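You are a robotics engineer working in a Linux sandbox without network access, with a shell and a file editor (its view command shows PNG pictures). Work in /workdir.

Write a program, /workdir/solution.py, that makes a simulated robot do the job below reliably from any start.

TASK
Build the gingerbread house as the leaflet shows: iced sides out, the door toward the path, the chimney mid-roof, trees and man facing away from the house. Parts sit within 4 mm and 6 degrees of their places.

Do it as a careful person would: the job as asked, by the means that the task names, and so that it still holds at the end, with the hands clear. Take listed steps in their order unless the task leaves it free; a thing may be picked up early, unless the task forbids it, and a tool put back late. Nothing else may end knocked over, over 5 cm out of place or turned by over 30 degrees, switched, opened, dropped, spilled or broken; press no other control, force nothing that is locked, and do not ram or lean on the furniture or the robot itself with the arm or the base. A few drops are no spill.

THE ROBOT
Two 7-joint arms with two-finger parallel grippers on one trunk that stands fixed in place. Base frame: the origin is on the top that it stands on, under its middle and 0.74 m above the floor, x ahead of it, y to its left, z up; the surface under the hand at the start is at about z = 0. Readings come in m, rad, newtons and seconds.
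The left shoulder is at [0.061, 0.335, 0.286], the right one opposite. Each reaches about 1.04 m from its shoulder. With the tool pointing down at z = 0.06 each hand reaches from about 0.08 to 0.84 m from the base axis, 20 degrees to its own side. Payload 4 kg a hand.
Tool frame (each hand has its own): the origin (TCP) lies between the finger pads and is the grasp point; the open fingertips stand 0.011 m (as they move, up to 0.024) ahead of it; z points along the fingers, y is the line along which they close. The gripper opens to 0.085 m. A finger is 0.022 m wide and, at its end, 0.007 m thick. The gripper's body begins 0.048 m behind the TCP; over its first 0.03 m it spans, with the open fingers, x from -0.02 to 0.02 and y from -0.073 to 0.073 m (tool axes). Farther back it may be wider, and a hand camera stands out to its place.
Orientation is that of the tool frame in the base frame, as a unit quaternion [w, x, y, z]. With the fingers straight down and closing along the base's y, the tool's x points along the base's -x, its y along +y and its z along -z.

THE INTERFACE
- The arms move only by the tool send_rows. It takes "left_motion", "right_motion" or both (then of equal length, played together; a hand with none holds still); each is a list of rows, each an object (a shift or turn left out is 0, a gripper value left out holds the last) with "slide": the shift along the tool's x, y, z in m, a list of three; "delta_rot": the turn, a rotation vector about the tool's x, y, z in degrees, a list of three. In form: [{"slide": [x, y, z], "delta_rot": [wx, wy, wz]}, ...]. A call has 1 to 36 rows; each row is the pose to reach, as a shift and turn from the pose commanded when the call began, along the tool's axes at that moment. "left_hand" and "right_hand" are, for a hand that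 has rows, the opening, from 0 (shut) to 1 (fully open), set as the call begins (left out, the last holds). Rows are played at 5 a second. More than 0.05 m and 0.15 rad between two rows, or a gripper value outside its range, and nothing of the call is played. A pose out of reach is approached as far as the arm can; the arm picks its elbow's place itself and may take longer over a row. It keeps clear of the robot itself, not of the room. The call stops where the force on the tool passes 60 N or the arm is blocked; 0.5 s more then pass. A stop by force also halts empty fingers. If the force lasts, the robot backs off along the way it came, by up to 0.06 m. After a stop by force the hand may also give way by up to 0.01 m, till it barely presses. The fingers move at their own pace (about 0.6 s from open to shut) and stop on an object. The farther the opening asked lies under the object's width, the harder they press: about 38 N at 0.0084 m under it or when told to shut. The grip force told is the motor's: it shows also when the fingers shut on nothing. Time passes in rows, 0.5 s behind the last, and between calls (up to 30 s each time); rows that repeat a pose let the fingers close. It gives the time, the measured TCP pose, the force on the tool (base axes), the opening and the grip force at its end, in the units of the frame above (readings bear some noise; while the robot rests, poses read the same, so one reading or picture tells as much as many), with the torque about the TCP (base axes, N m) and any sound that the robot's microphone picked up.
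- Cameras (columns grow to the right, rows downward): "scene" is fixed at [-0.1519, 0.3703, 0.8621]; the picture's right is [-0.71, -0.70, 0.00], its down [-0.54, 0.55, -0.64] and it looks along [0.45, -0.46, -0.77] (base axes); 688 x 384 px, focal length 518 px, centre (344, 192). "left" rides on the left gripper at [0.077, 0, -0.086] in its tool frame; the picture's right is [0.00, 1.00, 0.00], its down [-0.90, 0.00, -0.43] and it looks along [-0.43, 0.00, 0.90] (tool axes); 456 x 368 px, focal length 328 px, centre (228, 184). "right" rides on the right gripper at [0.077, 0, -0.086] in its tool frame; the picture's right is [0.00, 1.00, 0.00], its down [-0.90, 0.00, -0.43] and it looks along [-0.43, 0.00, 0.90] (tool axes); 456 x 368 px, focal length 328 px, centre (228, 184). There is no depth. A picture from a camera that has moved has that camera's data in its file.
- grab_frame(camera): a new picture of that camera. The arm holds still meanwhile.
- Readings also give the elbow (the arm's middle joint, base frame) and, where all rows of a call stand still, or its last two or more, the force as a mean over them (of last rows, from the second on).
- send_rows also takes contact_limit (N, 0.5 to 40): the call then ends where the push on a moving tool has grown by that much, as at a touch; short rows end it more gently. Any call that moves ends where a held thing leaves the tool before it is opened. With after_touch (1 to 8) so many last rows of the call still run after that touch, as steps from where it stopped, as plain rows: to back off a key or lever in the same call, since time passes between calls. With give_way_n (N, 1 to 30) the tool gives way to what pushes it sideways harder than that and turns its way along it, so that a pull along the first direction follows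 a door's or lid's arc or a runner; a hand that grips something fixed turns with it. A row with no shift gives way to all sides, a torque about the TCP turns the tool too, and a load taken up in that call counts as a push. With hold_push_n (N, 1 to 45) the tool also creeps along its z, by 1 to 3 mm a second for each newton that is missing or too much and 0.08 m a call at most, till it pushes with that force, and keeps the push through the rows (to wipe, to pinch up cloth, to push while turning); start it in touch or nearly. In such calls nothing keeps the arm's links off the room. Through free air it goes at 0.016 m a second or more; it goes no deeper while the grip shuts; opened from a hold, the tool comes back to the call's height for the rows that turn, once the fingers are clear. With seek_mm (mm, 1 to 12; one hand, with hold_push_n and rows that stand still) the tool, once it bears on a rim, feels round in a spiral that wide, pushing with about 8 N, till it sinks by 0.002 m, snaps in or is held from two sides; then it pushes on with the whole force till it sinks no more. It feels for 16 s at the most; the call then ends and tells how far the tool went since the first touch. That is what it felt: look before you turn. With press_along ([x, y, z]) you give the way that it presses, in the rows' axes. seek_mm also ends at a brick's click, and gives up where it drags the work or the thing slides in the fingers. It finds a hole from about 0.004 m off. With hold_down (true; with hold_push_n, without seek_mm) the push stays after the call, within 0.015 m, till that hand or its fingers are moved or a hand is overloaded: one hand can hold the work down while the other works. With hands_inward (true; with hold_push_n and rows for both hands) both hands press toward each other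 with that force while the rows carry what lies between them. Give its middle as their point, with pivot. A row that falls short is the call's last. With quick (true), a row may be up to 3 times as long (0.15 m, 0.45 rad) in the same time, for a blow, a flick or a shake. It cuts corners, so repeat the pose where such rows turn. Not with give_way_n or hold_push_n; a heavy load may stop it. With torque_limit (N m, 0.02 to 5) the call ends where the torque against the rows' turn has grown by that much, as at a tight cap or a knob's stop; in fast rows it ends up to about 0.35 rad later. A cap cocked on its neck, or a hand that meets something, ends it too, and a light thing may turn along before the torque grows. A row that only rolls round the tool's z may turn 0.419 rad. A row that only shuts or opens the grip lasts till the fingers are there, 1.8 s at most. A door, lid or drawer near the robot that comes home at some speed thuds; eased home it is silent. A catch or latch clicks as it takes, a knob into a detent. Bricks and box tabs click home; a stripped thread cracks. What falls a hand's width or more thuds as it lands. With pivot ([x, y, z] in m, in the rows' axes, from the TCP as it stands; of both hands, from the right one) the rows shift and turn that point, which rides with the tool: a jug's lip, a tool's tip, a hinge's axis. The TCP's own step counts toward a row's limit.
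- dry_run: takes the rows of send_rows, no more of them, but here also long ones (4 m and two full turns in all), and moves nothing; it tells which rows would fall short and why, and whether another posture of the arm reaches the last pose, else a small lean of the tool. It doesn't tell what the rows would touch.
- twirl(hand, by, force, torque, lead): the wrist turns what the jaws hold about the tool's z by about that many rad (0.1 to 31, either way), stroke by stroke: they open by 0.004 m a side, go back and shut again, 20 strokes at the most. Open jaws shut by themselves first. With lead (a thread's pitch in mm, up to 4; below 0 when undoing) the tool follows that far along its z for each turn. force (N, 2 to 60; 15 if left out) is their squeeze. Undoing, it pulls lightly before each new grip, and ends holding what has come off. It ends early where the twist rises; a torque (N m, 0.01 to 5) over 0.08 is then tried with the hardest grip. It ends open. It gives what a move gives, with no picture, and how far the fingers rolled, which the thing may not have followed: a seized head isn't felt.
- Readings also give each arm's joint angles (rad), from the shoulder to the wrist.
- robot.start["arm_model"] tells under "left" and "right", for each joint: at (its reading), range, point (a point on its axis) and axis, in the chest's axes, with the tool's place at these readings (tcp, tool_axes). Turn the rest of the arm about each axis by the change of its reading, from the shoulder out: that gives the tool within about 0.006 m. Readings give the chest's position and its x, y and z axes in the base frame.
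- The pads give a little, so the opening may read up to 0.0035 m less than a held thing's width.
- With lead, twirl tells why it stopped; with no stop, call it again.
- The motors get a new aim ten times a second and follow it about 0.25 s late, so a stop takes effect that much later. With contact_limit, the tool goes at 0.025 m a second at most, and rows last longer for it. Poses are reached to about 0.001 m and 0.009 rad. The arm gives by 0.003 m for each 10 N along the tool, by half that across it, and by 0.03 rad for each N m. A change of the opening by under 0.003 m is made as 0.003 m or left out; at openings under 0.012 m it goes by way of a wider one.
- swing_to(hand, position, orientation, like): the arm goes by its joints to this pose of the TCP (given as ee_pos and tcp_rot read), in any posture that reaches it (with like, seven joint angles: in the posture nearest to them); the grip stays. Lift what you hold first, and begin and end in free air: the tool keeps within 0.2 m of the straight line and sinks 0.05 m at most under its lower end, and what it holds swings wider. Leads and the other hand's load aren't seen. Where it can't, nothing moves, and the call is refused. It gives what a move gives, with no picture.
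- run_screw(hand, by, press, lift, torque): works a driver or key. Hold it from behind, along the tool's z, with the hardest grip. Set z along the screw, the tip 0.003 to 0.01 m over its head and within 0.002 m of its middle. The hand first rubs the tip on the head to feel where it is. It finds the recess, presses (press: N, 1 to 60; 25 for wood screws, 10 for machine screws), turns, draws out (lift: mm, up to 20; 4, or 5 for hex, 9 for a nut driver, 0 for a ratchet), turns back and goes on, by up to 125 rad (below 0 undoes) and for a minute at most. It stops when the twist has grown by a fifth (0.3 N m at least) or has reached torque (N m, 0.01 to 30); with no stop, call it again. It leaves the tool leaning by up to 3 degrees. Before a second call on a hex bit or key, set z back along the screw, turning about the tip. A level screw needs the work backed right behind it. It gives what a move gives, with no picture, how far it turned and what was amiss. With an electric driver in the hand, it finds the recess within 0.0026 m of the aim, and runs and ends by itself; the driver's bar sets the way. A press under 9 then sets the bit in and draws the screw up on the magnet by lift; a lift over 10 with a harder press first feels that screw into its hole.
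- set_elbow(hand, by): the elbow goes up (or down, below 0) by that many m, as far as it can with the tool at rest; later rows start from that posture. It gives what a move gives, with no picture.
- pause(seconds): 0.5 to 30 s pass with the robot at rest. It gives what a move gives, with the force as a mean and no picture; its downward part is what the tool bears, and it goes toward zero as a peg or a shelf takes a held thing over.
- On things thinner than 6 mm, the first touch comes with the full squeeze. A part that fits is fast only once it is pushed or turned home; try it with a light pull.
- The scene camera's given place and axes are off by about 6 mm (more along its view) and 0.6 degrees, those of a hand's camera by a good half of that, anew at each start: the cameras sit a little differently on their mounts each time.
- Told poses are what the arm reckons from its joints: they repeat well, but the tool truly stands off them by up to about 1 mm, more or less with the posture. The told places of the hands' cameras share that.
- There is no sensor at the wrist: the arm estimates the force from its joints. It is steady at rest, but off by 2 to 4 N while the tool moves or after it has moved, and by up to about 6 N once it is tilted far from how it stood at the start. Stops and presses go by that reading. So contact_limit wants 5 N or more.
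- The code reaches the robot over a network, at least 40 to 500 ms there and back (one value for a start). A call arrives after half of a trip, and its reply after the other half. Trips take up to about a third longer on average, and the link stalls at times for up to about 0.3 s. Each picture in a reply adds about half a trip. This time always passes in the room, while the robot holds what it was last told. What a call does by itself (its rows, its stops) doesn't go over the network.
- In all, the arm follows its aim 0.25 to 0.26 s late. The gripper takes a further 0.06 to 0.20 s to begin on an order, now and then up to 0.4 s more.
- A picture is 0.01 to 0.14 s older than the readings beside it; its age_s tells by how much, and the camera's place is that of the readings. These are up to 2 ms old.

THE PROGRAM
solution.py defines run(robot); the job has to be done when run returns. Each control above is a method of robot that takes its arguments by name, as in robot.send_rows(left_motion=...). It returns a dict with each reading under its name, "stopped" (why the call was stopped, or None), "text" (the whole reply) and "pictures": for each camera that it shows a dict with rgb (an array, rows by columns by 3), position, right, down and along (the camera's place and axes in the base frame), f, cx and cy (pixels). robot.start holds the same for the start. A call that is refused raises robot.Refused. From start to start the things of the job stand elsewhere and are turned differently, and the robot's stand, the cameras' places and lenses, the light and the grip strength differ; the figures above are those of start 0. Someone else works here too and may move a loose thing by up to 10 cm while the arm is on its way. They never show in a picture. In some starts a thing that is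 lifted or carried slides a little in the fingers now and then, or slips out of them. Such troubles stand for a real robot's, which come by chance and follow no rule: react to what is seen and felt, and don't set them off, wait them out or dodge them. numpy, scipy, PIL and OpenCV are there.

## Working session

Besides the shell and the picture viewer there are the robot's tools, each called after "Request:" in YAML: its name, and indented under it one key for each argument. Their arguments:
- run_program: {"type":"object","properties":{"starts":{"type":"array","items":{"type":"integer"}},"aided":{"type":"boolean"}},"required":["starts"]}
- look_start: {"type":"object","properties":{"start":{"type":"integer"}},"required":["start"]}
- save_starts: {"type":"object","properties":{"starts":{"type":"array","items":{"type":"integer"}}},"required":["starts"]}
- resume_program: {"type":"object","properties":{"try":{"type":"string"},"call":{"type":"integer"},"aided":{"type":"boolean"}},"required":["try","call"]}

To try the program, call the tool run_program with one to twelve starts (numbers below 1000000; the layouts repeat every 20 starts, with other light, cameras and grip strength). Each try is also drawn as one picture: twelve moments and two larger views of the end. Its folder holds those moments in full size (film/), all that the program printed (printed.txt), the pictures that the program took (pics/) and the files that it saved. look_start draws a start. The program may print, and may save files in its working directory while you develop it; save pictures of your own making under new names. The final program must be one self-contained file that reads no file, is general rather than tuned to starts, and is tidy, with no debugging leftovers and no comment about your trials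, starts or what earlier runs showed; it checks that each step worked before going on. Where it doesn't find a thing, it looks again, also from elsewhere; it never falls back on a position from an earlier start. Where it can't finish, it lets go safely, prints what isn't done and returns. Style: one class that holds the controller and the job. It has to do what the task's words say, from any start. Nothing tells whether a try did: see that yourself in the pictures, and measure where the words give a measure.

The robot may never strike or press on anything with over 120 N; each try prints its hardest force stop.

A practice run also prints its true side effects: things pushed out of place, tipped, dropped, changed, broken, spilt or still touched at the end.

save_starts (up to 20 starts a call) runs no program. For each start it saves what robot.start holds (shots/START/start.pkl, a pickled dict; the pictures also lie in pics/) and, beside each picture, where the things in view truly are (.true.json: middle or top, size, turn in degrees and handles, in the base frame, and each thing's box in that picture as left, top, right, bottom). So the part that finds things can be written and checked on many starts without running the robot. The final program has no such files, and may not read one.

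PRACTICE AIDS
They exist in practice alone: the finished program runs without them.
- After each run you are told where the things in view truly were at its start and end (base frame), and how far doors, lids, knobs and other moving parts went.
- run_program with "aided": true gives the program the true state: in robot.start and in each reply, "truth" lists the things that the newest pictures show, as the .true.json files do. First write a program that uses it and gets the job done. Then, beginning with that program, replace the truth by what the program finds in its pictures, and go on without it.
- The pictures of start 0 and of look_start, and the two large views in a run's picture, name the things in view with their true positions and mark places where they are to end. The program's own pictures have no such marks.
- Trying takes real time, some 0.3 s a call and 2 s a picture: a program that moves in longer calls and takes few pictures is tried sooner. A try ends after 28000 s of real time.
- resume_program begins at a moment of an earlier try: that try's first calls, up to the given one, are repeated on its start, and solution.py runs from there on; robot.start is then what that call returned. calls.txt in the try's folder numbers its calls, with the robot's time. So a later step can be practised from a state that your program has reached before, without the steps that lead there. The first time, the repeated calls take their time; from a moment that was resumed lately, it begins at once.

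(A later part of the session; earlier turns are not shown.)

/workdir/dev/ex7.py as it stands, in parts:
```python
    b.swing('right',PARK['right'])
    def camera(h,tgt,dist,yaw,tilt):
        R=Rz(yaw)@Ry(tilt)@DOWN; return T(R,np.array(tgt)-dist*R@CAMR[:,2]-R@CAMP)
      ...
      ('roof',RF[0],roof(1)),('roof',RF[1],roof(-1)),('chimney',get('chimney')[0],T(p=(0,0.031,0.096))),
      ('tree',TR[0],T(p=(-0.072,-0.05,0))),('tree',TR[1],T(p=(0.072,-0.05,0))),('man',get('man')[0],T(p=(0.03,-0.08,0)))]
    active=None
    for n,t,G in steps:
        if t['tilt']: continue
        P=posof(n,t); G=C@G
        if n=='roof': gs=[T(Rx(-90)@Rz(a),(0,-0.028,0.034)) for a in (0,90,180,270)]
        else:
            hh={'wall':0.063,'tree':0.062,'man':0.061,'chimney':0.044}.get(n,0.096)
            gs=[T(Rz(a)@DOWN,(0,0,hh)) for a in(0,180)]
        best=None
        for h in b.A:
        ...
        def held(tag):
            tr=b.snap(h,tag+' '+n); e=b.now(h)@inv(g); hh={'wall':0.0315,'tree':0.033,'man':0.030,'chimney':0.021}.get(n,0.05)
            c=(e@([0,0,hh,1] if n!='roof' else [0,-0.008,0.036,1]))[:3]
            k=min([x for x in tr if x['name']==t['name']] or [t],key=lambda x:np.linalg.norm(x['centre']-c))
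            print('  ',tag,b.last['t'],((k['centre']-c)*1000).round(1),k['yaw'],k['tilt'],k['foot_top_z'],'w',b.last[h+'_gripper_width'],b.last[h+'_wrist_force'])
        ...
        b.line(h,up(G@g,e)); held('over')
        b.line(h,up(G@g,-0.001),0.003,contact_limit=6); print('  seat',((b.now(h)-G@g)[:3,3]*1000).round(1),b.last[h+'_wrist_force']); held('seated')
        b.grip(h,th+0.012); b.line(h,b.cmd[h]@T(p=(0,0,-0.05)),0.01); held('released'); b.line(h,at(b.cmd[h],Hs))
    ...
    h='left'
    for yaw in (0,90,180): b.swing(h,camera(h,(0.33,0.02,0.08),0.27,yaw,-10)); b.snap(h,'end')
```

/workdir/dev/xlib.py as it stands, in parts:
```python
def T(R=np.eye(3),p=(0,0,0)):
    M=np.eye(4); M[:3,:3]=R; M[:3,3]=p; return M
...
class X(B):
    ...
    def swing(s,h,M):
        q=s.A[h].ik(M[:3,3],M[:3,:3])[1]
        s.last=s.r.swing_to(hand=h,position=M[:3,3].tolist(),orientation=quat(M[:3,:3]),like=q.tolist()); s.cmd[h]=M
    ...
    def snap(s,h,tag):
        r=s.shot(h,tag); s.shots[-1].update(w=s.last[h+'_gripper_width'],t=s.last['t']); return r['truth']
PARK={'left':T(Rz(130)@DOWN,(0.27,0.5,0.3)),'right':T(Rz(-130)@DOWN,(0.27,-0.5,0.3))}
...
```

```bash
cd /workdir; grep -v "cross" runs/009_start1/printed.txt | cut -c1-200 | head -70; echo; grep -v "cross" runs/009_start3/printed.txt | cut -c1-200 | head -60
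```

```text
wall [0.28, 0.219, 0.044] right 0.56 73.6
  w 0.0056 4.4 [0.5, -0.8, 3.2]
   lifted 91.0 [0.4 1.  0.2] -93.0 0 [0.126, 0.189] w 0.0056 [1.7, -1.0, 0.1]
   over 97.2 [-0.4 -0.2  0.8] -3.0 0 [0.038, 0.101] w 0.0056 [0.9, -1.0, 2.0]
  seat [ 0.   0.3 -0.6] [0.6, 0.5, 3.6]
   seated 99.7 [-1.   0.2  1.1] -3.0 0 [0.022, 0.085] w 0.0056 [0.6, 0.5, 3.6]
   released 103.5 [ -1.5   0.7 -48.8] -3.0 0 [0.022, 0.085] w 0.0179 [-0.4, -1.0, 0.9]
wall [0.22, 0.223, 0.044] right 0.43 105.6
  w 0.006 4.3 [0.8, -0.7, 3.7]
   lifted 123.1 [0.1 0.7 0.5] -93.0 0 [0.125, 0.188] w 0.0056 [-0.2, -1.5, 1.5]
   over 129.3 [-0.5  0.3 -0.1] 177.0 0 [0.037, 0.101] w 0.0056 [0.4, -0.5, 2.4]
  seat [-0.4 -0.1  0. ] [1.4, -0.4, 4.6]
   seated 131.7 [ 0.6 -0.2  0.5] 177.0 0 [0.022, 0.085] w 0.0056 [1.4, -0.4, 4.6]
   released 135.5 [  0.3  -0.6 -48.6] 177.0 0 [0.022, 0.085] w 0.0179 [0.1, 0.1, 0.7]
door gable [0.345, 0.22, 0.062] left 0.24 137.6
  w 0.006 3.9 [-0.4, -1.5, 2.0]
   lifted 167.8 [1.  0.9 0.5] -93.0 0 [0.126, 0.226] w 0.006 [0.5, 0.4, 0.1]
   over 172.3 [0.  0.7 0.2] -93.0 0 [0.092, 0.192] w 0.006 [-0.1, 0.0, 0.6]
  seat [ 0.3  0.2 -0.3] [0.9, -0.8, 2.2]
   seated 178.4 [-0.3  0.4  0.3] -93.0 0 [0.022, 0.122] w 0.006 [0.9, -0.8, 2.2]
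   released 181.9 [  0.2   0.7 -48.9] -93.0 0 [0.022, 0.122] w 0.0179 [1.0, 0.0, 0.5]
window gable [0.415, 0.216, 0.062] left 0.36 184.0
  w 0.006 4.0 [1.1, -0.6, 2.0]
   lifted 198.4 [ 0.2 -0.2 -0.4] -93.0 0 [0.125, 0.225] w 0.006 [0.3, 0.2, -1.5]
   over 207.4 [ 0.3 -0.4  0.2] 87.0 0 [0.092, 0.193] w 0.0056 [0.5, -0.8, -0.1]
  seat [ 0.3 -0.2 -0.3] [1.2, 0.2, 2.9]
   seated 213.5 [-0.1 -0.1  0.3] 87.0 0 [0.022, 0.122] w 0.006 [1.2, 0.2, 2.9]
   released 217.0 [  0.5  -0.5 -49.3] 87.0 0 [0.022, 0.122] w 0.0179 [-0.1, -1.2, -0.1]
roof [0.282, -0.151, 0.023] left 0.61 219.2
  w 0.0179 3.9 [0.5, -0.6, 0.9]
   lifted 234.9 [ 0.2 -0.8  0.4] 107.0 0 [0.153, 0.175] w 0.0179 [1.2, -0.6, -1.4]
   over 241.2 [-0.2 -0.4 -0.3] -3.0 38 [0.097, 0.159] w 0.0179 [2.3, -0.9, 1.0]
  seat [-0.  -0.3 -1.1] [1.9, -1.2, 1.5]
   seated 244.0 [-0.1 -0.4  0.3] -4.0 39 [0.076, 0.139] w 0.0179 [1.9, -1.2, 1.5]
   released 247.7 [  1.7  29.7 -40.4] -4.0 40 [0.075, 0.138] w 0.0308 [2.0, -0.3, -0.1]
roof [0.392, -0.168, 0.023] left 1.82 249.4
  w 0.0179 4.8 [0.7, 0.0, 1.4]
   lifted 266.6 [-0.1  0.3 -0.4] -93.0 0 [0.152, 0.174] w 0.0179 [0.6, -0.3, -0.4]
   over 278.2 [ 1.8 -0.3 -0.6] 167.0 38 [0.095, 0.162] w 0.0179 [-0.5, 0.7, 1.5]
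  STOP 280.9 stopped in row 7 (left hand): the force on the tool changed by as much as was asked; the commanded pose now lies on the row's line, as far along as the tool got [1.1 0.4 6.8] [0.8, 0.4, 1
  seat [1.1 0.4 5.8] [0.8, 0.4, 1.3]
   seated 280.9 [ 2.2 -0.4  0.4] 166.0 39 [0.082, 0.147] w 0.0179 [0.8, 0.4, 1.3]
   released 284.5 [  -5.4 -102.3  -46.7] -3.0 40 [0.075, 0.138] w 0.0316 [-0.9, 0.0, 0.6]
chimney [0.398, -0.294, 0.033] right 0.47 286.0
  w 0.0231 5.1 [0.5, -1.0, 2.8]
   lifted 322.8 [-0.2  0.8 -0.9] 57.0 0 [0.178, 0.22] w 0.0231 [0.3, -1.7, 0.0]
   over 332.5 [ 0.1 -1.1 -1.2] -93.0 0 [0.137, 0.179] w 0.0231 [-0.3, -1.9, 2.2]
  seat [-0.2  0.3 -0.4] [0.6, -0.8, 2.7]
   seated 335.2 [ 0.2 -0.6  0.4] -93.0 1 [0.117, 0.16] w 0.0231 [0.6, -0.8, 2.7]
   released 338.8 [   0.3   -7.6 -151.1] 17.0 90 [0.022, 0.052] w 0.036 [-0.3, -1.0, 0.8]
tree [0.208, -0.247, 0.045] left 0.77 340.3
  w 0.006 2.2 [1.1, -1.1, 1.9]
   lifted 367.8 [-0.6 -0.7 -0.6] -93.0 1 [0.15, 0.216] w 0.006 [0.3, -0.4, 0.4]
   over 374.1 [ 0.2 -0.8 -0. ] -93.0 0 [0.038, 0.104] w 0.006 [1.0, 0.0, 0.9]
  seat [-0.5  0.2 -0.1] [0.9, -0.1, 3.2]
   seated 376.6 [-0.2 -0.7  0.1] -93.0 1 [0.022, 0.088] w 0.006 [0.9, -0.1, 3.2]
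   released 380.3 [ -0.7  -0.2 -49.6] -93.0 0 [0.022, 0.088] w 0.0179 [0.9, 0.1, 0.0]
tree [0.216, -0.112, 0.045] left 0.26 383.0
  w 0.006 4.4 [1.4, 0.6, 2.1]
   lifted 397.5 [-0.1 -0.9  0.4] -93.0 0 [0.151, 0.217] w 0.006 [1.1, 1.1, 0.1]
   over 402.0 [-0.4 -1.   0.6] -93.0 0 [0.038, 0.104] w 0.006 [0.2, -1.2, 1.7]
  seat [ 0.1 -0.7  1. ] [1.1, -0.4, 6.2]
   seated 404.5 [-0.4  0.1  8. ] -93.0 1 [0.031, 0.097] w 0.006 [1.1, -0.4, 6.2]
   released 408.7 [ -0.7  -0.6 -49.4] -94.0 2 [0.022, 0.088] w 0.0179 [0.5, -0.2, -1.0]
man [0.212, -0.179, 0.042] left 0.35 411.2
  w 0.0056 4.5 [0.5, -0.2, 1.9]
   lifted 425.2 [-0.6 -0.2 -0.4] -93.0 1 [0.15, 0.21] w 0.0056 [0.4, -0.7, 0.1]
   over 430.4 [-0.7 -0.4  0.4] -93.0 1 [0.038, 0.098] w 0.0056 [0.4, 0.1, 1.3]
  seat [-0.3  0.1  0.2] [-1.5, -0.3, 4.6]
   seated 432.9 [-0.  -0.3 -0.2] -93.0 2 [0.022, 0.083] w 0.006 [-1.5, -0.3, 4.6]

wall [0.301, 0.225, 0.044] right 0.55 66.4
  w 0.006 5.8 [-0.2, 1.1, 0.9]
   lifted 81.7 [ 0.2  0.2 -0.2] -91.0 0 [0.125, 0.189] w 0.0056 [-0.3, -0.6, -0.7]
   over 86.9 [-0.8 -0.  -0.1] -1.0 0 [0.038, 0.101] w 0.0056 [0.8, 0.1, -0.6]
  seat [ 0.4 -0.2 -0.1] [1.3, -1.4, 1.6]
   seated 88.8 [-0.7 -0.3  0.6] -1.0 0 [0.022, 0.085] w 0.0056 [1.3, -1.4, 1.6]
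   released 91.7 [  0.3  -0.8 -48.6] -1.0 0 [0.022, 0.085] w 0.018 [0.4, 0.8, 0.6]
wall [0.241, 0.227, 0.044] right 0.43 93.1
  w 0.006 5.4 [-0.3, 0.2, 0.5]
   lifted 108.8 [-0.2  0.4 -0.5] -91.0 0 [0.125, 0.188] w 0.006 [-0.4, -0.3, -0.3]
   over 114.1 [ 0.2 -0.2  0.7] 179.0 0 [0.038, 0.101] w 0.0056 [0.3, 0.1, 0.3]
  seat [ 0.3  0.  -0.2] [-1.0, 0.6, 1.6]
   seated 115.9 [ 0.1 -0.6  0.7] 179.0 0 [0.022, 0.085] w 0.006 [-1.0, 0.6, 1.6]
   released 118.8 [  0.5  -0.5 -48.7] 179.0 0 [0.022, 0.085] w 0.018 [-1.5, -0.7, 0.1]
door gable [0.366, 0.229, 0.062] left 0.16 120.2
  w 0.0056 6.6 [-0.2, 0.0, -1.2]
   lifted 148.3 [ 0.1  0.1 -0. ] -91.0 0 [0.125, 0.225] w 0.0056 [1.1, -0.1, -2.3]
   over 151.8 [ 0.  -0.2  1.1] -91.0 0 [0.092, 0.193] w 0.0056 [0.8, -1.0, -1.7]
  STOP 157.6 stopped in row 24 (left hand): the force on the tool changed by as much as was asked; the commanded pose now lies on the row's line, as far along as the tool got [-0.3  0.1  0.6] [0.8, 0.
  seat [-0.3  0.1 -0.4] [0.8, 0.3, 1.3]
   seated 157.6 [ 0.3 -0.   0.4] -91.0 0 [0.022, 0.122] w 0.0056 [0.8, 0.3, 1.3]
   released 160.4 [  0.1  -0.1 -49.6] -91.0 0 [0.022, 0.122] w 0.018 [-0.3, -0.2, -0.8]
window gable [0.436, 0.227, 0.062] left 0.36 161.9
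  w 0.006 4.9 [0.1, -2.8, 0.6]
   lifted 174.2 [ 0.7 -0.5  0.1] -91.0 0 [0.125, 0.225] w 0.0056 [-1.3, 0.3, -3.1]
   over 182.1 [0.2 0.7 0.8] 89.0 0 [0.092, 0.192] w 0.0056 [0.3, 0.4, -1.6]
  seat [-0.4 -0.1 -0.5] [-0.3, -0.2, 2.4]
   seated 187.6 [0.3 0.2 0.5] 89.0 0 [0.022, 0.122] w 0.0056 [-0.3, -0.2, 2.4]
   released 190.4 [ -0.3  -0.2 -49.2] 89.0 0 [0.022, 0.122] w 0.018 [-1.4, -0.5, -1.9]
roof [0.325, -0.155, 0.023] left 0.61 192.0
  w 0.018 6.6 [-2.0, -1.0, -1.2]
   lifted 208.1 [-0.1  0.2 -0. ] -91.0 0 [0.153, 0.175] w 0.018 [-0.2, -1.2, -1.9]
   over 213.1 [ 0.7 -0.8 -0.5] -2.0 38 [0.097, 0.16] w 0.018 [2.5, -0.6, -1.0]
  seat [ 0.2  0.4 -1.2] [1.0, -0.3, 0.2]
   seated 215.2 [ 0.4 -1.1 -0.5] -2.0 40 [0.075, 0.139] w 0.018 [1.0, -0.3, 0.2]
   released 218.0 [  0.7  29.5 -40.2] -1.0 40 [0.075, 0.138] w 0.0312 [1.0, -0.6, -1.6]
roof [0.425, -0.158, 0.023] left 1.45 219.1
  w 0.018 6.0 [-0.4, -1.1, -0.3]
   lifted 239.7 [ 0.5 -0.2 -0.2] -91.0 0 [0.152, 0.174] w 0.018 [0.5, -0.1, -1.7]
   over 250.3 [0.5 0.8 0. ] 177.0 38 [0.098, 0.16] w 0.018 [0.3, -1.3, 0.2]
  seat [ 0.3 -0.5 -0.5] [-1.2, -1.7, -1.2]
   seated 252.4 [ 0.2  1.3 -0.3] 178.0 38 [0.076, 0.14] w 0.018 [-1.2, -1.7, -1.2]
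   released 255.2 [  0.4 -30.6 -40.3] 180.0 40 [0.075, 0.138] w 0.0312 [-0.2, -2.5, -2.1]
chimney [0.308, -0.272, 0.033] left 0.61 256.3
  w 0.0232 4.8 [-0.6, 0.1, -0.8]
   lifted 272.0 [ 0.4 -0.   0.3] -1.0 0 [0.179, 0.221] w 0.0232 [0.2, -0.3, -2.6]
   over 276.7 [0.7 0.2 0.5] -91.0 0 [0.138, 0.18] w 0.0232 [0.0, -1.8, -0.3]
  seat [ 0.  -0.5 -1.1] [-0.5, -1.5, -0.2]
   seated 278.7 [0.  0.9 1.1] -91.0 0 [0.118, 0.16] w 0.0232 [-0.5, -1.5, -0.2]
   released 281.4 [  0.1  -0.2 -50.3] -90.0 0 [0.117, 0.159] w 0.036 [0.0, 0.1, -3.4]
tree [0.244, -0.243, 0.045] left 0.62 282.3
  w 0.0056 4.4 [-0.8, -1.0, 1.5]
   lifted 295.2 [ 0.7 -1.   0.5] -91.0 0 [0.151, 0.217] w 0.0056 [0.3, -0.9, -2.5]
   over 300.7 [ 0.7 -0.1  0.4] -91.0 0 [0.038, 0.104] w 0.0056 [0.0, -0.6, -1.2]
  STOP 302.9 stopped in row 6 (left hand): the force on the tool changed by as much as was asked; the commanded pose now lies on the row's line, as far along as the tool got [-0.6  0.2  0.4] [-1.6, -1
  seat [-0.6  0.2 -0.6] [-1.6, -1.0, 0.9]
   seated 302.9 [ 0.4 -0.1  0.6] -91.0 1 [0.022, 0.088] w 0.0056 [-1.6, -1.0, 0.9]
   released 305.7 [ -0.2   0.1 -49.4] -91.0 0 [0.022, 0.088] w 0.018 [-1.1, -0.6, -3.7]
tree [0.248, -0.108, 0.045] left 0.26 307.6
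  w 0.0056 5.1 [0.4, -0.7, 1.2]
```

View /workdir/runs/009_start3/film.png

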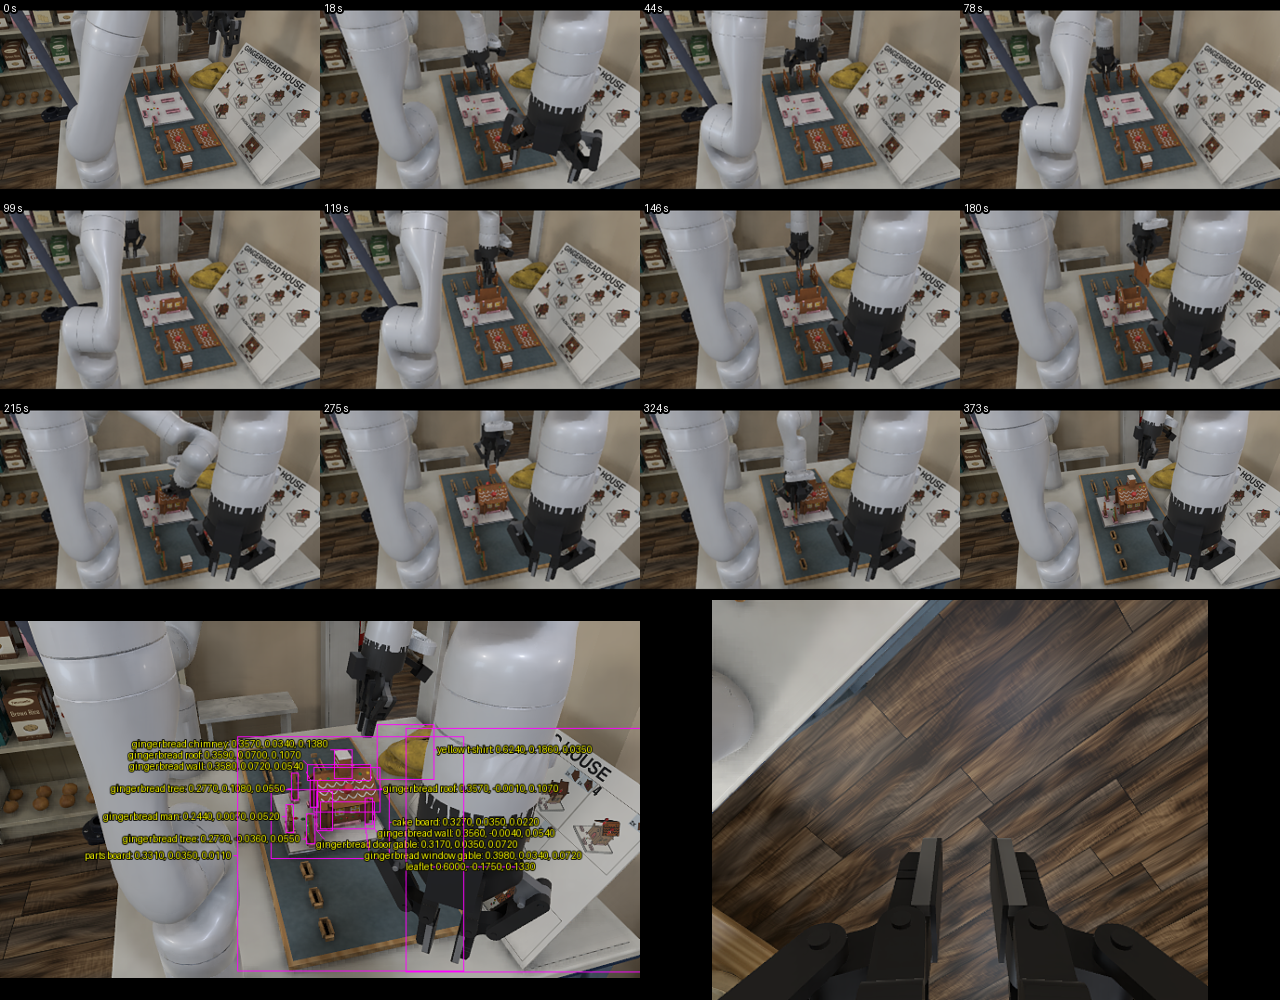

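```bash
cd /workdir; python3 -m dev.show runs/009_start1 "range(30,46)" 4 1; grep -n "cross" runs/009_start1/printed.txt | sed -n 5,7p
```

```text
36:  cross left [1.13 0.85 0.   1.16 0.3  1.72 2.02] [0.967, 0.883, -0.339, 1.155, 0.482, 1.782, 1.868]
44:  cross left [-0.07  0.31 -0.35  2.27 -0.97  0.68 -2.54] [0.719, 0.312, 0.616, 2.293, -1.148, 0.956, -2.335]
53:  cross right [ 0.92  0.41  0.    1.63 -0.    1.11  0.6 ] [0.379, 0.552, -0.85, 1.604, 0.44, 1.19, 0.195]
```

View /workdir/view/a.png

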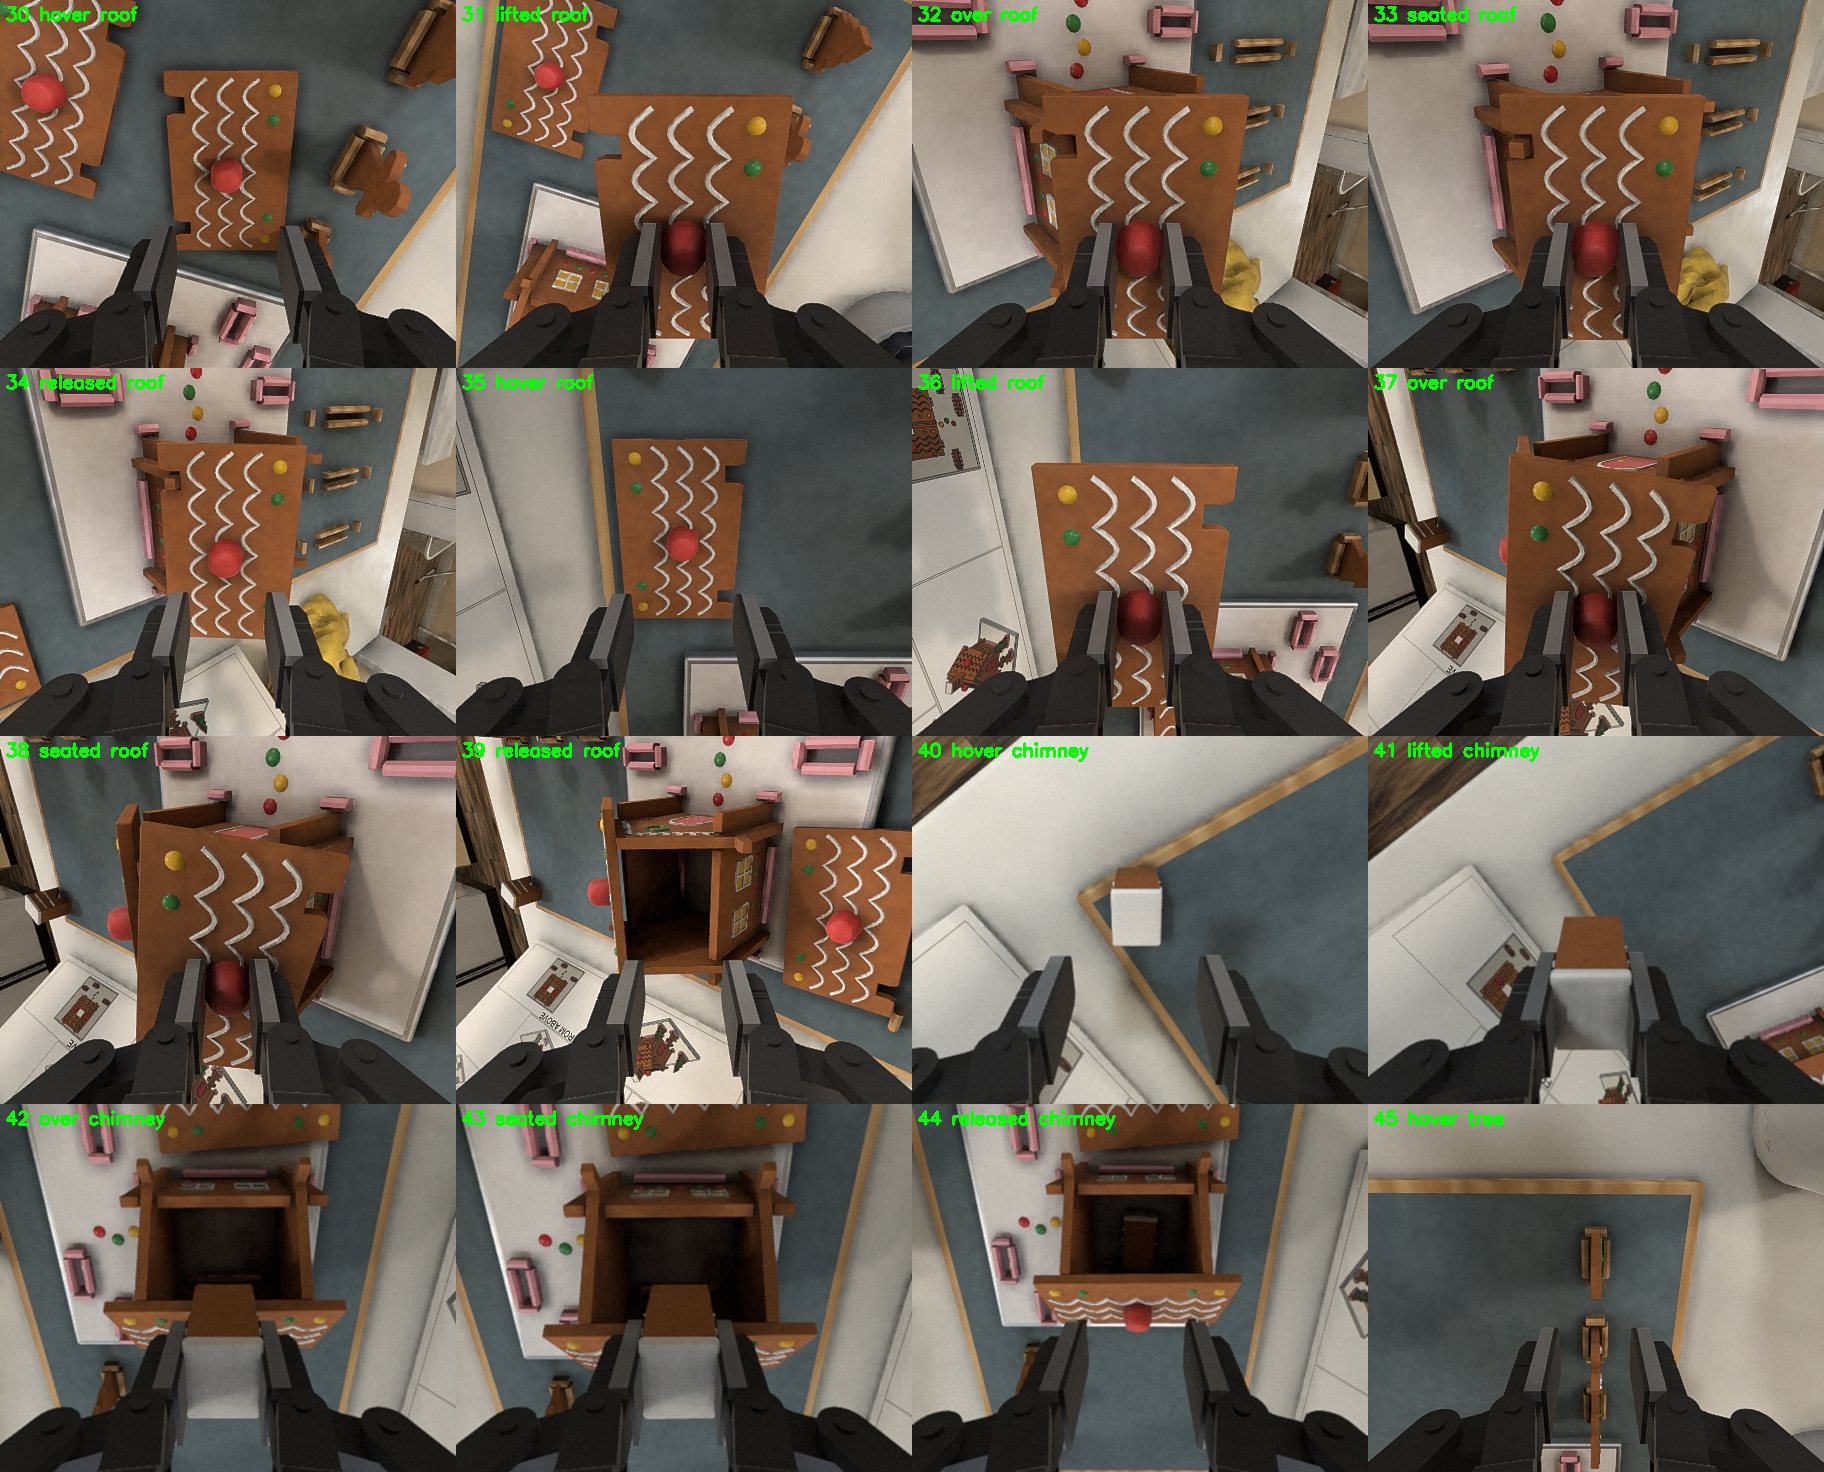

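```bash
cd /workdir; python3 - <<'E'
job=open('dev/ex7.py').read()
job=job.replace("    b.swing('right',PARK['right'])\n","""    import sys; sys.stdout=open('log.txt','w',buffering=1)
    b.swing('right',PARK['right'])
""",1)
job=job.replace("        if t['tilt']: continue\n","""        if t['tilt']:
            if active: b.swing(active,PARK[active])
            active='right'
            for yaw in (-60,-120,-180): b.swing('right',camera('right',t['centre'],0.22,yaw,10)); b.snap('right','lying')
            b.swing(active,PARK[active])
            continue
""")
job=job.replace("T(p=(-0.072,-0.05,0))","T(p=(-0.072,-0.0512,0))").replace("T(p=(0.072,-0.05,0))","T(p=(0.072,-0.0518,0))").replace("(0.03,-0.08,0)","(0.03,-0.0815,0)")
job=job.replace("; held('seated')","")
job=job.replace("            c=(e@","            global LAST; LAST=k=None\n            for x in tr:\n                if x['name']=='cake board' and np.linalg.norm(np.subtract(x['centre'],cb['centre']))>0.0015: print('  CAKE',x['centre'],x['yaw'],cb['centre'])\n            c=(e@")
job=job.replace("            global LAST; LAST=k=None\n","")
job=job.replace("    for yaw in (0,90,180): b.swing(h,camera(h,(0.33,0.02,0.08),0.27,yaw,-10))","    for yaw in (20,160): b.swing(h,camera(h,(0.33,0.02,0.08),0.3,yaw,-10))")
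open('dev/ex8.py','w').write(job)
E
cat dev/base.py dev/kin.py dev/xlib.py dev/ex8.py > solution.py; python3 -c "import solution"
```

```text
(no output)
```

Request:
run_program:
  starts: [22,24,25,26,27,28,29,30]
  aided: true

```text
start 22: the program ran to its end; ended at 424 s after 195 calls; force stops 0; side effects: ginger wall broken; ginger gable back broken; ginger roof broken; picture: runs/010_start22/film.png
truly, at the start (base frame, m): cake board middle [0.335, 0.015, 0.022], turned 178.0 degrees; gingerbread wall middle [0.233, 0.214, 0.044], turned -91.0 degrees; gingerbread wall middle [0.293, 0.213, 0.044], turned -91.0 degrees; gingerbread door gable middle [0.358, 0.218, 0.062], turned -91.0 degrees; gingerbread window gable middle [0.428, 0.217, 0.062], turned -91.0 degrees; gingerbread roof middle [0.323, -0.167, 0.023], turned -91.0 degrees; gingerbread roof middle [0.423, -0.168, 0.023], turned -91.0 degrees; gingerbread chimney middle [0.286, -0.302, 0.033], turned 169.0 degrees; gingerbread tree middle [0.245, -0.121, 0.045], turned -91.0 degrees; gingerbread man middle [0.244, -0.188, 0.042], turned -91.0 degrees; gingerbread tree middle [0.243, -0.256, 0.045], turned -91.0 degrees; leaflet middle [0.6, -0.175, 0.133], turned -90.0 degrees; yellow t-shirt middle [0.624, 0.186, 0.035], its own corners (two of the hem, then the upper outer ends) [[0.648, 0.126, 0.001], [0.601, 0.177, 0.001], [0.635, 0.292, 0.001], [0.663, 0.21, 0.001]], the middle of its top edge [0.645, 0.202, 0.077], 17% lying open; parts board middle [0.326, 0.023, 0.011], turned -91.0 degrees
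truly, at the end (base frame, m): cake board middle [0.325, 0.0, 0.022], turned -180.0 degrees; gingerbread wall middle [0.334, -0.138, 0.048], turned 71.0 degrees; gingerbread wall middle [0.265, -0.118, 0.051], turned -102.0 degrees; gingerbread door gable middle [0.31, -0.092, 0.073], turned 164.0 degrees; gingerbread window gable middle [0.33, -0.022, 0.031], turned 0.0 degrees; gingerbread roof middle [0.318, -0.209, 0.023], turned -89.0 degrees; gingerbread roof middle [0.36, -0.017, 0.046], turned 88.0 degrees; gingerbread chimney middle [0.16, -0.035, 0.022], turned 179.0 degrees; gingerbread tree middle [0.245, -0.116, 0.047], turned -91.0 degrees; gingerbread man middle [0.247, -0.155, 0.046], turned -66.0 degrees; gingerbread tree middle [0.409, 0.07, 0.055], turned 177.0 degrees; parts board middle [0.326, 0.023, 0.011], turned -91.0 degrees; leaflet middle [0.6, -0.175, 0.133], turned -90.0 degrees; yellow t-shirt middle [0.624, 0.186, 0.035], its own corners (two of the hem, then the upper outer ends) [[0.648, 0.126, 0.001], [0.601, 0.177, 0.001], [0.635, 0.292, 0.001], [0.663, 0.21, 0.001]], the middle of its top edge [0.645, 0.202, 0.077], 17% lying open

start 24: the program crashed; ended at 292 s after 128 calls; force stops 0; side effects: none; picture: runs/010_start24/film.png
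truly, at the start (base frame, m): cake board middle [0.322, 0.021, 0.022], turned -89.0 degrees; gingerbread wall middle [0.23, 0.21, 0.044], turned -89.0 degrees; gingerbread wall middle [0.29, 0.211, 0.044], turned -89.0 degrees; gingerbread door gable middle [0.355, 0.217, 0.062], turned -89.0 degrees; gingerbread window gable middle [0.425, 0.218, 0.062], turned -89.0 degrees; gingerbread roof middle [0.329, -0.169, 0.023], turned -89.0 degrees; gingerbread roof middle [0.429, -0.167, 0.023], turned -89.0 degrees; gingerbread chimney middle [0.282, -0.337, 0.015], turned 90.0 degrees; gingerbread tree middle [0.25, -0.125, 0.045], turned -89.0 degrees; gingerbread man middle [0.251, -0.192, 0.042], turned -89.0 degrees; gingerbread tree middle [0.252, -0.26, 0.045], turned -89.0 degrees; leaflet middle [0.6, -0.175, 0.133], turned -90.0 degrees; yellow t-shirt middle [0.624, 0.186, 0.035], its own corners (two of the hem, then the upper outer ends) [[0.648, 0.126, 0.001], [0.601, 0.177, 0.001], [0.635, 0.292, 0.001], [0.663, 0.21, 0.001]], the middle of its top edge [0.645, 0.202, 0.077], 17% lying open; parts board middle [0.327, 0.021, 0.011], turned -89.0 degrees
truly, at the end (base frame, m): cake board middle [0.323, 0.021, 0.022], turned -89.0 degrees; gingerbread wall middle [0.352, 0.059, 0.054], turned -179.0 degrees; gingerbread wall middle [0.353, -0.017, 0.054], turned 1.0 degrees; gingerbread door gable middle [0.311, 0.02, 0.072], turned -89.0 degrees; gingerbread window gable middle [0.392, 0.021, 0.072], turned 90.0 degrees; gingerbread roof middle [0.351, -0.015, 0.107], turned 1.0 degrees; gingerbread roof middle [0.325, 0.113, 0.063], turned 87.0 degrees; gingerbread chimney middle [0.282, -0.337, 0.015], turned 90.0 degrees; gingerbread tree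 middle [0.25, -0.125, 0.045], turned -89.0 degrees; gingerbread man middle [0.251, -0.192, 0.042], turned -89.0 degrees; gingerbread tree middle [0.252, -0.26, 0.045], turned -89.0 degrees; leaflet middle [0.6, -0.175, 0.133], turned -90.0 degrees; parts board middle [0.327, 0.021, 0.011], turned -89.0 degrees
Traceback (most recent call last):
  File "solution.py", line 132, in run
    try: job(b)
         ~~~^^^
  File "solution.py", line 167, in job
    for yaw in (-60,-120,-180): b.swing('right',camera('right',t['centre'],0.22,yaw,10)); b.snap('right','lying')
                                ~~~~~~~^^^^^^^^^^^^^^^^^^^^^^^^^^^^^^^^^^^^^^^^^^^^^^^^^
  File "solution.py", line 125, in swing
    s.last=s.r.swing_to(hand=h,position=M[:3,3].tolist(),orientation=quat(M[:3,:3]),like=q.tolist()); s.cmd[h]=M
           ~~~~~~~~~~~~^^^^^^^^^^^^^^^^^^^^^^^^^^^^^^^^^^^^^^^^^^^^^^^^^^^^^^^^^^^^^^^^^^^^^^^^^^^^^
Refused: it found no way there; nothing moved

start 25: the program ran to its end; ended at 379 s after 191 calls; force stops 0; side effects: none; picture: runs/010_start25/film.png
truly, at the start (base frame, m): cake board middle [0.326, 0.006, 0.022], turned -91.0 degrees; gingerbread wall middle [0.24, 0.197, 0.044], turned -91.0 degrees; gingerbread wall middle [0.3, 0.196, 0.044], turned -91.0 degrees; gingerbread door gable middle [0.365, 0.2, 0.062], turned -91.0 degrees; gingerbread window gable middle [0.435, 0.198, 0.062], turned -91.0 degrees; gingerbread roof middle [0.326, -0.185, 0.023], turned -91.0 degrees; gingerbread roof middle [0.426, -0.187, 0.023], turned -91.0 degrees; gingerbread chimney middle [0.284, -0.305, 0.033], turned 61.0 degrees; gingerbread tree middle [0.248, -0.138, 0.045], turned -91.0 degrees; gingerbread man middle [0.247,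 -0.205, 0.042], turned -91.0 degrees; gingerbread tree middle [0.246, -0.273, 0.045], turned -91.0 degrees; leaflet middle [0.6, -0.175, 0.133], turned -90.0 degrees; yellow t-shirt middle [0.624, 0.186, 0.035], its own corners (two of the hem, then the upper outer ends) [[0.648, 0.126, 0.001], [0.601, 0.177, 0.001], [0.635, 0.292, 0.001], [0.663, 0.21, 0.001]], the middle of its top edge [0.645, 0.202, 0.077], 17% lying open; parts board middle [0.331, 0.005, 0.011], turned -91.0 degrees
truly, at the end (base frame, m): cake board middle [0.326, 0.005, 0.022], turned -91.0 degrees; gingerbread wall middle [0.358, 0.042, 0.054], turned 179.0 degrees; gingerbread wall middle [0.356, -0.034, 0.054], turned -1.0 degrees; gingerbread door gable middle [0.317, 0.005, 0.072], turned -91.0 degrees; gingerbread window gable middle [0.397, 0.004, 0.072], turned 89.0 degrees; gingerbread roof middle [0.356, -0.031, 0.107], turned -1.0 degrees; gingerbread roof middle [0.337, 0.098, 0.063], turned 86.0 degrees; gingerbread chimney middle [0.361, 0.001, 0.037], turned -22.0 degrees; gingerbread tree middle [0.273, -0.065, 0.055], turned -91.0 degrees; gingerbread man middle [0.244, -0.023, 0.052], turned -91.0 degrees; gingerbread tree middle [0.276, 0.079, 0.055], turned -91.0 degrees; parts board middle [0.331, 0.005, 0.011], turned -91.0 degrees; leaflet middle [0.6, -0.175, 0.133], turned -90.0 degrees; yellow t-shirt middle [0.624, 0.186, 0.035], its own corners (two of the hem, then the upper outer ends) [[0.648, 0.126, 0.001], [0.601, 0.177, 0.001], [0.635, 0.292, 0.001], [0.663, 0.21, 0.001]], the middle of its top edge [0.645, 0.202, 0.077], 17% lying open

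start 26: the program ran to its end; ended at 389 s after 193 calls; force stops 0; side effects: none; picture: runs/010_start26/film.png
truly, at the start (base frame, m): cake board middle [0.319, 0.002, 0.022], turned -90.0 degrees; gingerbread wall middle [0.23, 0.192, 0.044], turned -90.0 degrees; gingerbread wall middle [0.29, 0.192, 0.044], turned -90.0 degrees; gingerbread door gable middle [0.355, 0.197, 0.062], turned -90.0 degrees; gingerbread window gable middle [0.425, 0.196, 0.062], turned -90.0 degrees; gingerbread roof middle [0.322, -0.188, 0.023], turned -90.0 degrees; gingerbread roof middle [0.422, -0.189, 0.023], turned -90.0 degrees; gingerbread chimney middle [0.438, -0.299, 0.033], turned 62.0 degrees; gingerbread tree middle [0.243, -0.143, 0.045], turned -90.0 degrees; gingerbread man middle [0.243, -0.21, 0.042], turned -90.0 degrees; gingerbread tree middle [0.242, -0.278, 0.045], turned -90.0 degrees; leaflet middle [0.595, -0.157, 0.133], turned -88.0 degrees; yellow t-shirt middle [0.624, 0.186, 0.035], its own corners (two of the hem, then the upper outer ends) [[0.648, 0.126, 0.001], [0.601, 0.177, 0.001], [0.635, 0.292, 0.001], [0.663, 0.21, 0.001]], the middle of its top edge [0.645, 0.202, 0.077], 17% lying open; parts board middle [0.324, 0.002, 0.011], turned -90.0 degrees
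truly, at the end (base frame, m): cake board middle [0.319, 0.002, 0.022], turned -90.0 degrees; gingerbread wall middle [0.35, 0.04, 0.054], turned -179.0 degrees; gingerbread wall middle [0.35, -0.036, 0.054], turned 0.0 degrees; gingerbread door gable middle [0.31, 0.002, 0.072], turned -90.0 degrees; gingerbread window gable middle [0.39, 0.002, 0.072], turned 90.0 degrees; gingerbread roof middle [0.351, -0.034, 0.107], turned 0.0 degrees; gingerbread roof middle [0.351, 0.038, 0.107], turned -180.0 degrees; gingerbread chimney middle [0.35, 0.002, 0.138], turned -90.0 degrees; gingerbread tree middle [0.267, -0.07, 0.055], turned -90.0 degrees; gingerbread man middle [0.237, -0.028, 0.052], turned -90.0 degrees; gingerbread tree middle [0.243, -0.277, 0.045], turned -90.0 degrees; parts board middle [0.324, 0.002, 0.011], turned -90.0 degrees; leaflet middle [0.595, -0.157, 0.133], turned -88.0 degrees; yellow t-shirt middle [0.624, 0.186, 0.035], its own corners (two of the hem, then the upper outer ends) [[0.648, 0.126, 0.001], [0.601, 0.177, 0.001], [0.635, 0.292, 0.001], [0.663, 0.21, 0.001]], the middle of its top edge [0.645, 0.202, 0.077], 17% lying open

start 27: the program ran to its end; ended at 438 s after 194 calls; force stops 0; side effects: none; picture: runs/010_start27/film.png
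truly, at the start (base frame, m): cake board middle [0.36, 0.042, 0.022], turned -6.0 degrees; gingerbread wall middle [0.228, 0.221, 0.044], turned -90.0 degrees; gingerbread wall middle [0.288, 0.221, 0.044], turned -90.0 degrees; gingerbread door gable middle [0.353, 0.227, 0.062], turned -90.0 degrees; gingerbread window gable middle [0.423, 0.227, 0.062], turned -90.0 degrees; gingerbread roof middle [0.325, -0.158, 0.023], turned -90.0 degrees; gingerbread roof middle [0.434, -0.184, 0.023], turned -92.0 degrees; gingerbread chimney middle [0.452, -0.291, 0.033], turned -177.0 degrees; gingerbread tree middle [0.245, -0.114, 0.045], turned -90.0 degrees; gingerbread man middle [0.246, -0.181, 0.042], turned -90.0 degrees; gingerbread tree middle [0.246, -0.249, 0.045], turned -90.0 degrees; leaflet middle [0.6, -0.175, 0.133], turned -90.0 degrees; yellow t-shirt middle [0.624, 0.186, 0.035], its own corners (two of the hem, then the upper outer ends) [[0.648, 0.126, 0.001], [0.601, 0.177, 0.001], [0.635, 0.292, 0.001], [0.663, 0.21, 0.001]], the middle of its top edge [0.645, 0.202, 0.077], 17% lying open; parts board middle [0.324, 0.032, 0.011], turned -90.0 degrees
truly, at the end (base frame, m): cake board middle [0.361, 0.042, 0.022], turned -6.0 degrees; gingerbread wall middle [0.327, 0.077, 0.054], turned -96.0 degrees; gingerbread wall middle [0.402, 0.069, 0.054], turned 84.0 degrees; gingerbread door gable middle [0.36, 0.033, 0.072], turned -7.0 degrees; gingerbread window gable middle [0.369, 0.113, 0.072], turned 174.0 degrees; gingerbread roof middle [0.4, 0.07, 0.107], turned 84.0 degrees; gingerbread roof middle [0.329, 0.077, 0.107], turned -96.0 degrees; gingerbread chimney middle [0.365, 0.073, 0.138], turned -6.0 degrees; gingerbread tree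 middle [0.283, -0.001, 0.055], turned -6.0 degrees; gingerbread man middle [0.382, -0.042, 0.052], turned -6.0 degrees; gingerbread tree middle [0.427, -0.017, 0.055], turned -6.0 degrees; parts board middle [0.324, 0.032, 0.011], turned -90.0 degrees; leaflet middle [0.6, -0.175, 0.133], turned -90.0 degrees; yellow t-shirt middle [0.624, 0.186, 0.035], its own corners (two of the hem, then the upper outer ends) [[0.648, 0.126, 0.001], [0.601, 0.177, 0.001], [0.635, 0.292, 0.001], [0.663, 0.21, 0.001]], the middle of its top edge [0.645, 0.202, 0.077], 17% lying open

start 28: the program ran to its end; ended at 419 s after 195 calls; force stops 0; side effects: none; picture: runs/010_start28/film.png
truly, at the start (base frame, m): cake board middle [0.319, 0.044, 0.022], turned -90.0 degrees; gingerbread wall middle [0.229, 0.234, 0.044], turned -90.0 degrees; gingerbread wall middle [0.289, 0.234, 0.044], turned -90.0 degrees; gingerbread door gable middle [0.354, 0.239, 0.062], turned -90.0 degrees; gingerbread window gable middle [0.424, 0.239, 0.062], turned -90.0 degrees; gingerbread roof middle [0.323, -0.146, 0.023], turned -90.0 degrees; gingerbread roof middle [0.423, -0.146, 0.023], turned -90.0 degrees; gingerbread chimney middle [0.455, -0.242, 0.033], turned 120.0 degrees; gingerbread tree middle [0.244, -0.101, 0.045], turned -90.0 degrees; gingerbread man middle [0.244, -0.168, 0.042], turned -90.0 degrees; gingerbread tree middle [0.244, -0.236, 0.045], turned -90.0 degrees; yellow t-shirt middle [0.624, 0.186, 0.035], its own corners (two of the hem, then the upper outer ends) [[0.648, 0.126, 0.001], [0.601, 0.177, 0.001], [0.635, 0.292, 0.001], [0.663, 0.21, 0.001]], the middle of its top edge [0.645, 0.202, 0.077], 17% lying open; leaflet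 middle [0.586, -0.156, 0.133], turned -90.0 degrees; parts board middle [0.324, 0.044, 0.011], turned -90.0 degrees
truly, at the end (base frame, m): cake board middle [0.319, 0.044, 0.022], turned -90.0 degrees; gingerbread wall middle [0.35, 0.081, 0.054], turned -180.0 degrees; gingerbread wall middle [0.35, 0.005, 0.054], turned 0.0 degrees; gingerbread door gable middle [0.31, 0.043, 0.072], turned -90.0 degrees; gingerbread window gable middle [0.389, 0.043, 0.072], turned 90.0 degrees; gingerbread roof middle [0.355, -0.134, 0.022], turned 73.0 degrees; gingerbread roof middle [0.35, 0.078, 0.106], turned 180.0 degrees; gingerbread chimney middle [0.35, 0.05, 0.037], turned -174.0 degrees; gingerbread tree middle [0.268, 0.116, 0.055], turned -90.0 degrees; gingerbread man middle [0.237, 0.014, 0.052], turned -90.0 degrees; gingerbread tree middle [0.267, -0.028, 0.055], turned -90.0 degrees; parts board middle [0.324, 0.044, 0.011], turned -90.0 degrees; leaflet middle [0.586, -0.156, 0.133], turned -90.0 degrees; yellow t-shirt middle [0.624, 0.186, 0.035], its own corners (two of the hem, then the upper outer ends) [[0.648, 0.126, 0.001], [0.601, 0.177, 0.001], [0.635, 0.292, 0.001], [0.663, 0.21, 0.001]], the middle of its top edge [0.645, 0.202, 0.077], 17% lying open

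start 29: the program ran to its end; ended at 404 s after 192 calls; force stops 0; side effects: none; picture: runs/010_start29/film.png
truly, at the start (base frame, m): cake board middle [0.319, 0.013, 0.022], turned -89.0 degrees; gingerbread wall middle [0.227, 0.203, 0.044], turned -89.0 degrees; gingerbread wall middle [0.287, 0.203, 0.044], turned -89.0 degrees; gingerbread door gable middle [0.352, 0.209, 0.062], turned -89.0 degrees; gingerbread window gable middle [0.422, 0.209, 0.062], turned -89.0 degrees; gingerbread roof middle [0.325, -0.176, 0.023], turned -89.0 degrees; gingerbread roof middle [0.425, -0.176, 0.023], turned -89.0 degrees; gingerbread chimney middle [0.302, -0.269, 0.033], turned 57.0 degrees; gingerbread tree middle [0.245, -0.132, 0.045], turned -89.0 degrees; gingerbread man middle [0.246, -0.199, 0.042], turned -89.0 degrees; gingerbread tree middle [0.246, -0.267, 0.045], turned -89.0 degrees; leaflet middle [0.6, -0.175, 0.133], turned -90.0 degrees; yellow t-shirt middle [0.624, 0.186, 0.035], its own corners (two of the hem, then the upper outer ends) [[0.648, 0.126, 0.001], [0.601, 0.177, 0.001], [0.635, 0.292, 0.001], [0.663, 0.21, 0.001]], the middle of its top edge [0.645, 0.202, 0.077], 17% lying open; parts board middle [0.324, 0.014, 0.011], turned -89.0 degrees
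truly, at the end (base frame, m): cake board middle [0.319, 0.013, 0.022], turned -89.0 degrees; gingerbread wall middle [0.349, 0.051, 0.054], turned -179.0 degrees; gingerbread wall middle [0.351, -0.025, 0.054], turned 1.0 degrees; gingerbread door gable middle [0.31, 0.012, 0.072], turned -90.0 degrees; gingerbread window gable middle [0.39, 0.013, 0.072], turned 91.0 degrees; gingerbread roof middle [0.351, -0.023, 0.107], turned 1.0 degrees; gingerbread roof middle [0.35, 0.048, 0.107], turned -179.0 degrees; gingerbread chimney middle [0.35, 0.013, 0.138], turned -89.0 degrees; gingerbread tree middle [0.267, 0.084, 0.055], turned -89.0 degrees; gingerbread man middle [0.237, -0.018, 0.052], turned -89.0 degrees; gingerbread tree middle [0.269, -0.06, 0.055], turned -89.0 degrees; parts board middle [0.324, 0.014, 0.011], turned -89.0 degrees; leaflet middle [0.6, -0.175, 0.133], turned -90.0 degrees; yellow t-shirt middle [0.624, 0.186, 0.035], its own corners (two of the hem, then the upper outer ends) [[0.648, 0.126, 0.001], [0.601, 0.177, 0.001], [0.635, 0.292, 0.001], [0.663, 0.21, 0.001]], the middle of its top edge [0.645, 0.202, 0.077], 17% lying open

start 30: the program ran to its end; ended at 395 s after 192 calls; force stops 0; side effects: none; picture: runs/010_start30/film.png
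truly, at the start (base frame, m): cake board middle [0.32, 0.003, 0.022], turned -90.0 degrees; gingerbread wall middle [0.231, 0.193, 0.044], turned -90.0 degrees; gingerbread wall middle [0.291, 0.193, 0.044], turned -90.0 degrees; gingerbread door gable middle [0.356, 0.198, 0.062], turned -90.0 degrees; gingerbread window gable middle [0.426, 0.197, 0.062], turned -90.0 degrees; gingerbread roof middle [0.32, -0.174, 0.023], turned 97.0 degrees; gingerbread roof middle [0.423, -0.188, 0.023], turned -90.0 degrees; gingerbread chimney middle [0.41, -0.299, 0.033], turned -172.0 degrees; gingerbread man middle [0.244, -0.209, 0.042], turned -90.0 degrees; gingerbread tree middle [0.244, -0.277, 0.045], turned -90.0 degrees; leaflet middle [0.6, -0.175, 0.133], turned -90.0 degrees; yellow t-shirt middle [0.624, 0.186, 0.035], its own corners (two of the hem, then the upper outer ends) [[0.648, 0.126, 0.001], [0.601, 0.177, 0.001], [0.635, 0.292, 0.001], [0.663, 0.21, 0.001]], the middle of its top edge [0.645, 0.202, 0.077], 17% lying open; parts board middle [0.325, 0.003, 0.011], turned -90.0 degrees
truly, at the end (base frame, m): cake board middle [0.32, 0.003, 0.022], turned -90.0 degrees; gingerbread wall middle [0.351, 0.04, 0.054], turned 180.0 degrees; gingerbread wall middle [0.351, -0.036, 0.054], turned 0.0 degrees; gingerbread door gable middle [0.311, 0.002, 0.072], turned -90.0 degrees; gingerbread window gable middle [0.391, 0.001, 0.072], turned 90.0 degrees; gingerbread roof middle [0.351, -0.034, 0.107], turned 0.0 degrees; gingerbread roof middle [0.351, 0.037, 0.107], turned 180.0 degrees; gingerbread chimney middle [0.351, 0.002, 0.138], turned -90.0 degrees; gingerbread tree middle [0.268, -0.069, 0.055], turned -90.0 degrees; gingerbread man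 middle [0.239, -0.027, 0.052], turned -90.0 degrees; gingerbread tree middle [0.269, 0.075, 0.055], turned -90.0 degrees; parts board middle [0.325, 0.003, 0.011], turned -90.0 degrees; leaflet middle [0.6, -0.175, 0.133], turned -90.0 degrees; yellow t-shirt middle [0.624, 0.186, 0.035], its own corners (two of the hem, then the upper outer ends) [[0.648, 0.126, 0.001], [0.601, 0.177, 0.001], [0.635, 0.292, 0.001], [0.663, 0.21, 0.001]], the middle of its top edge [0.645, 0.202, 0.077], 17% lying open
```

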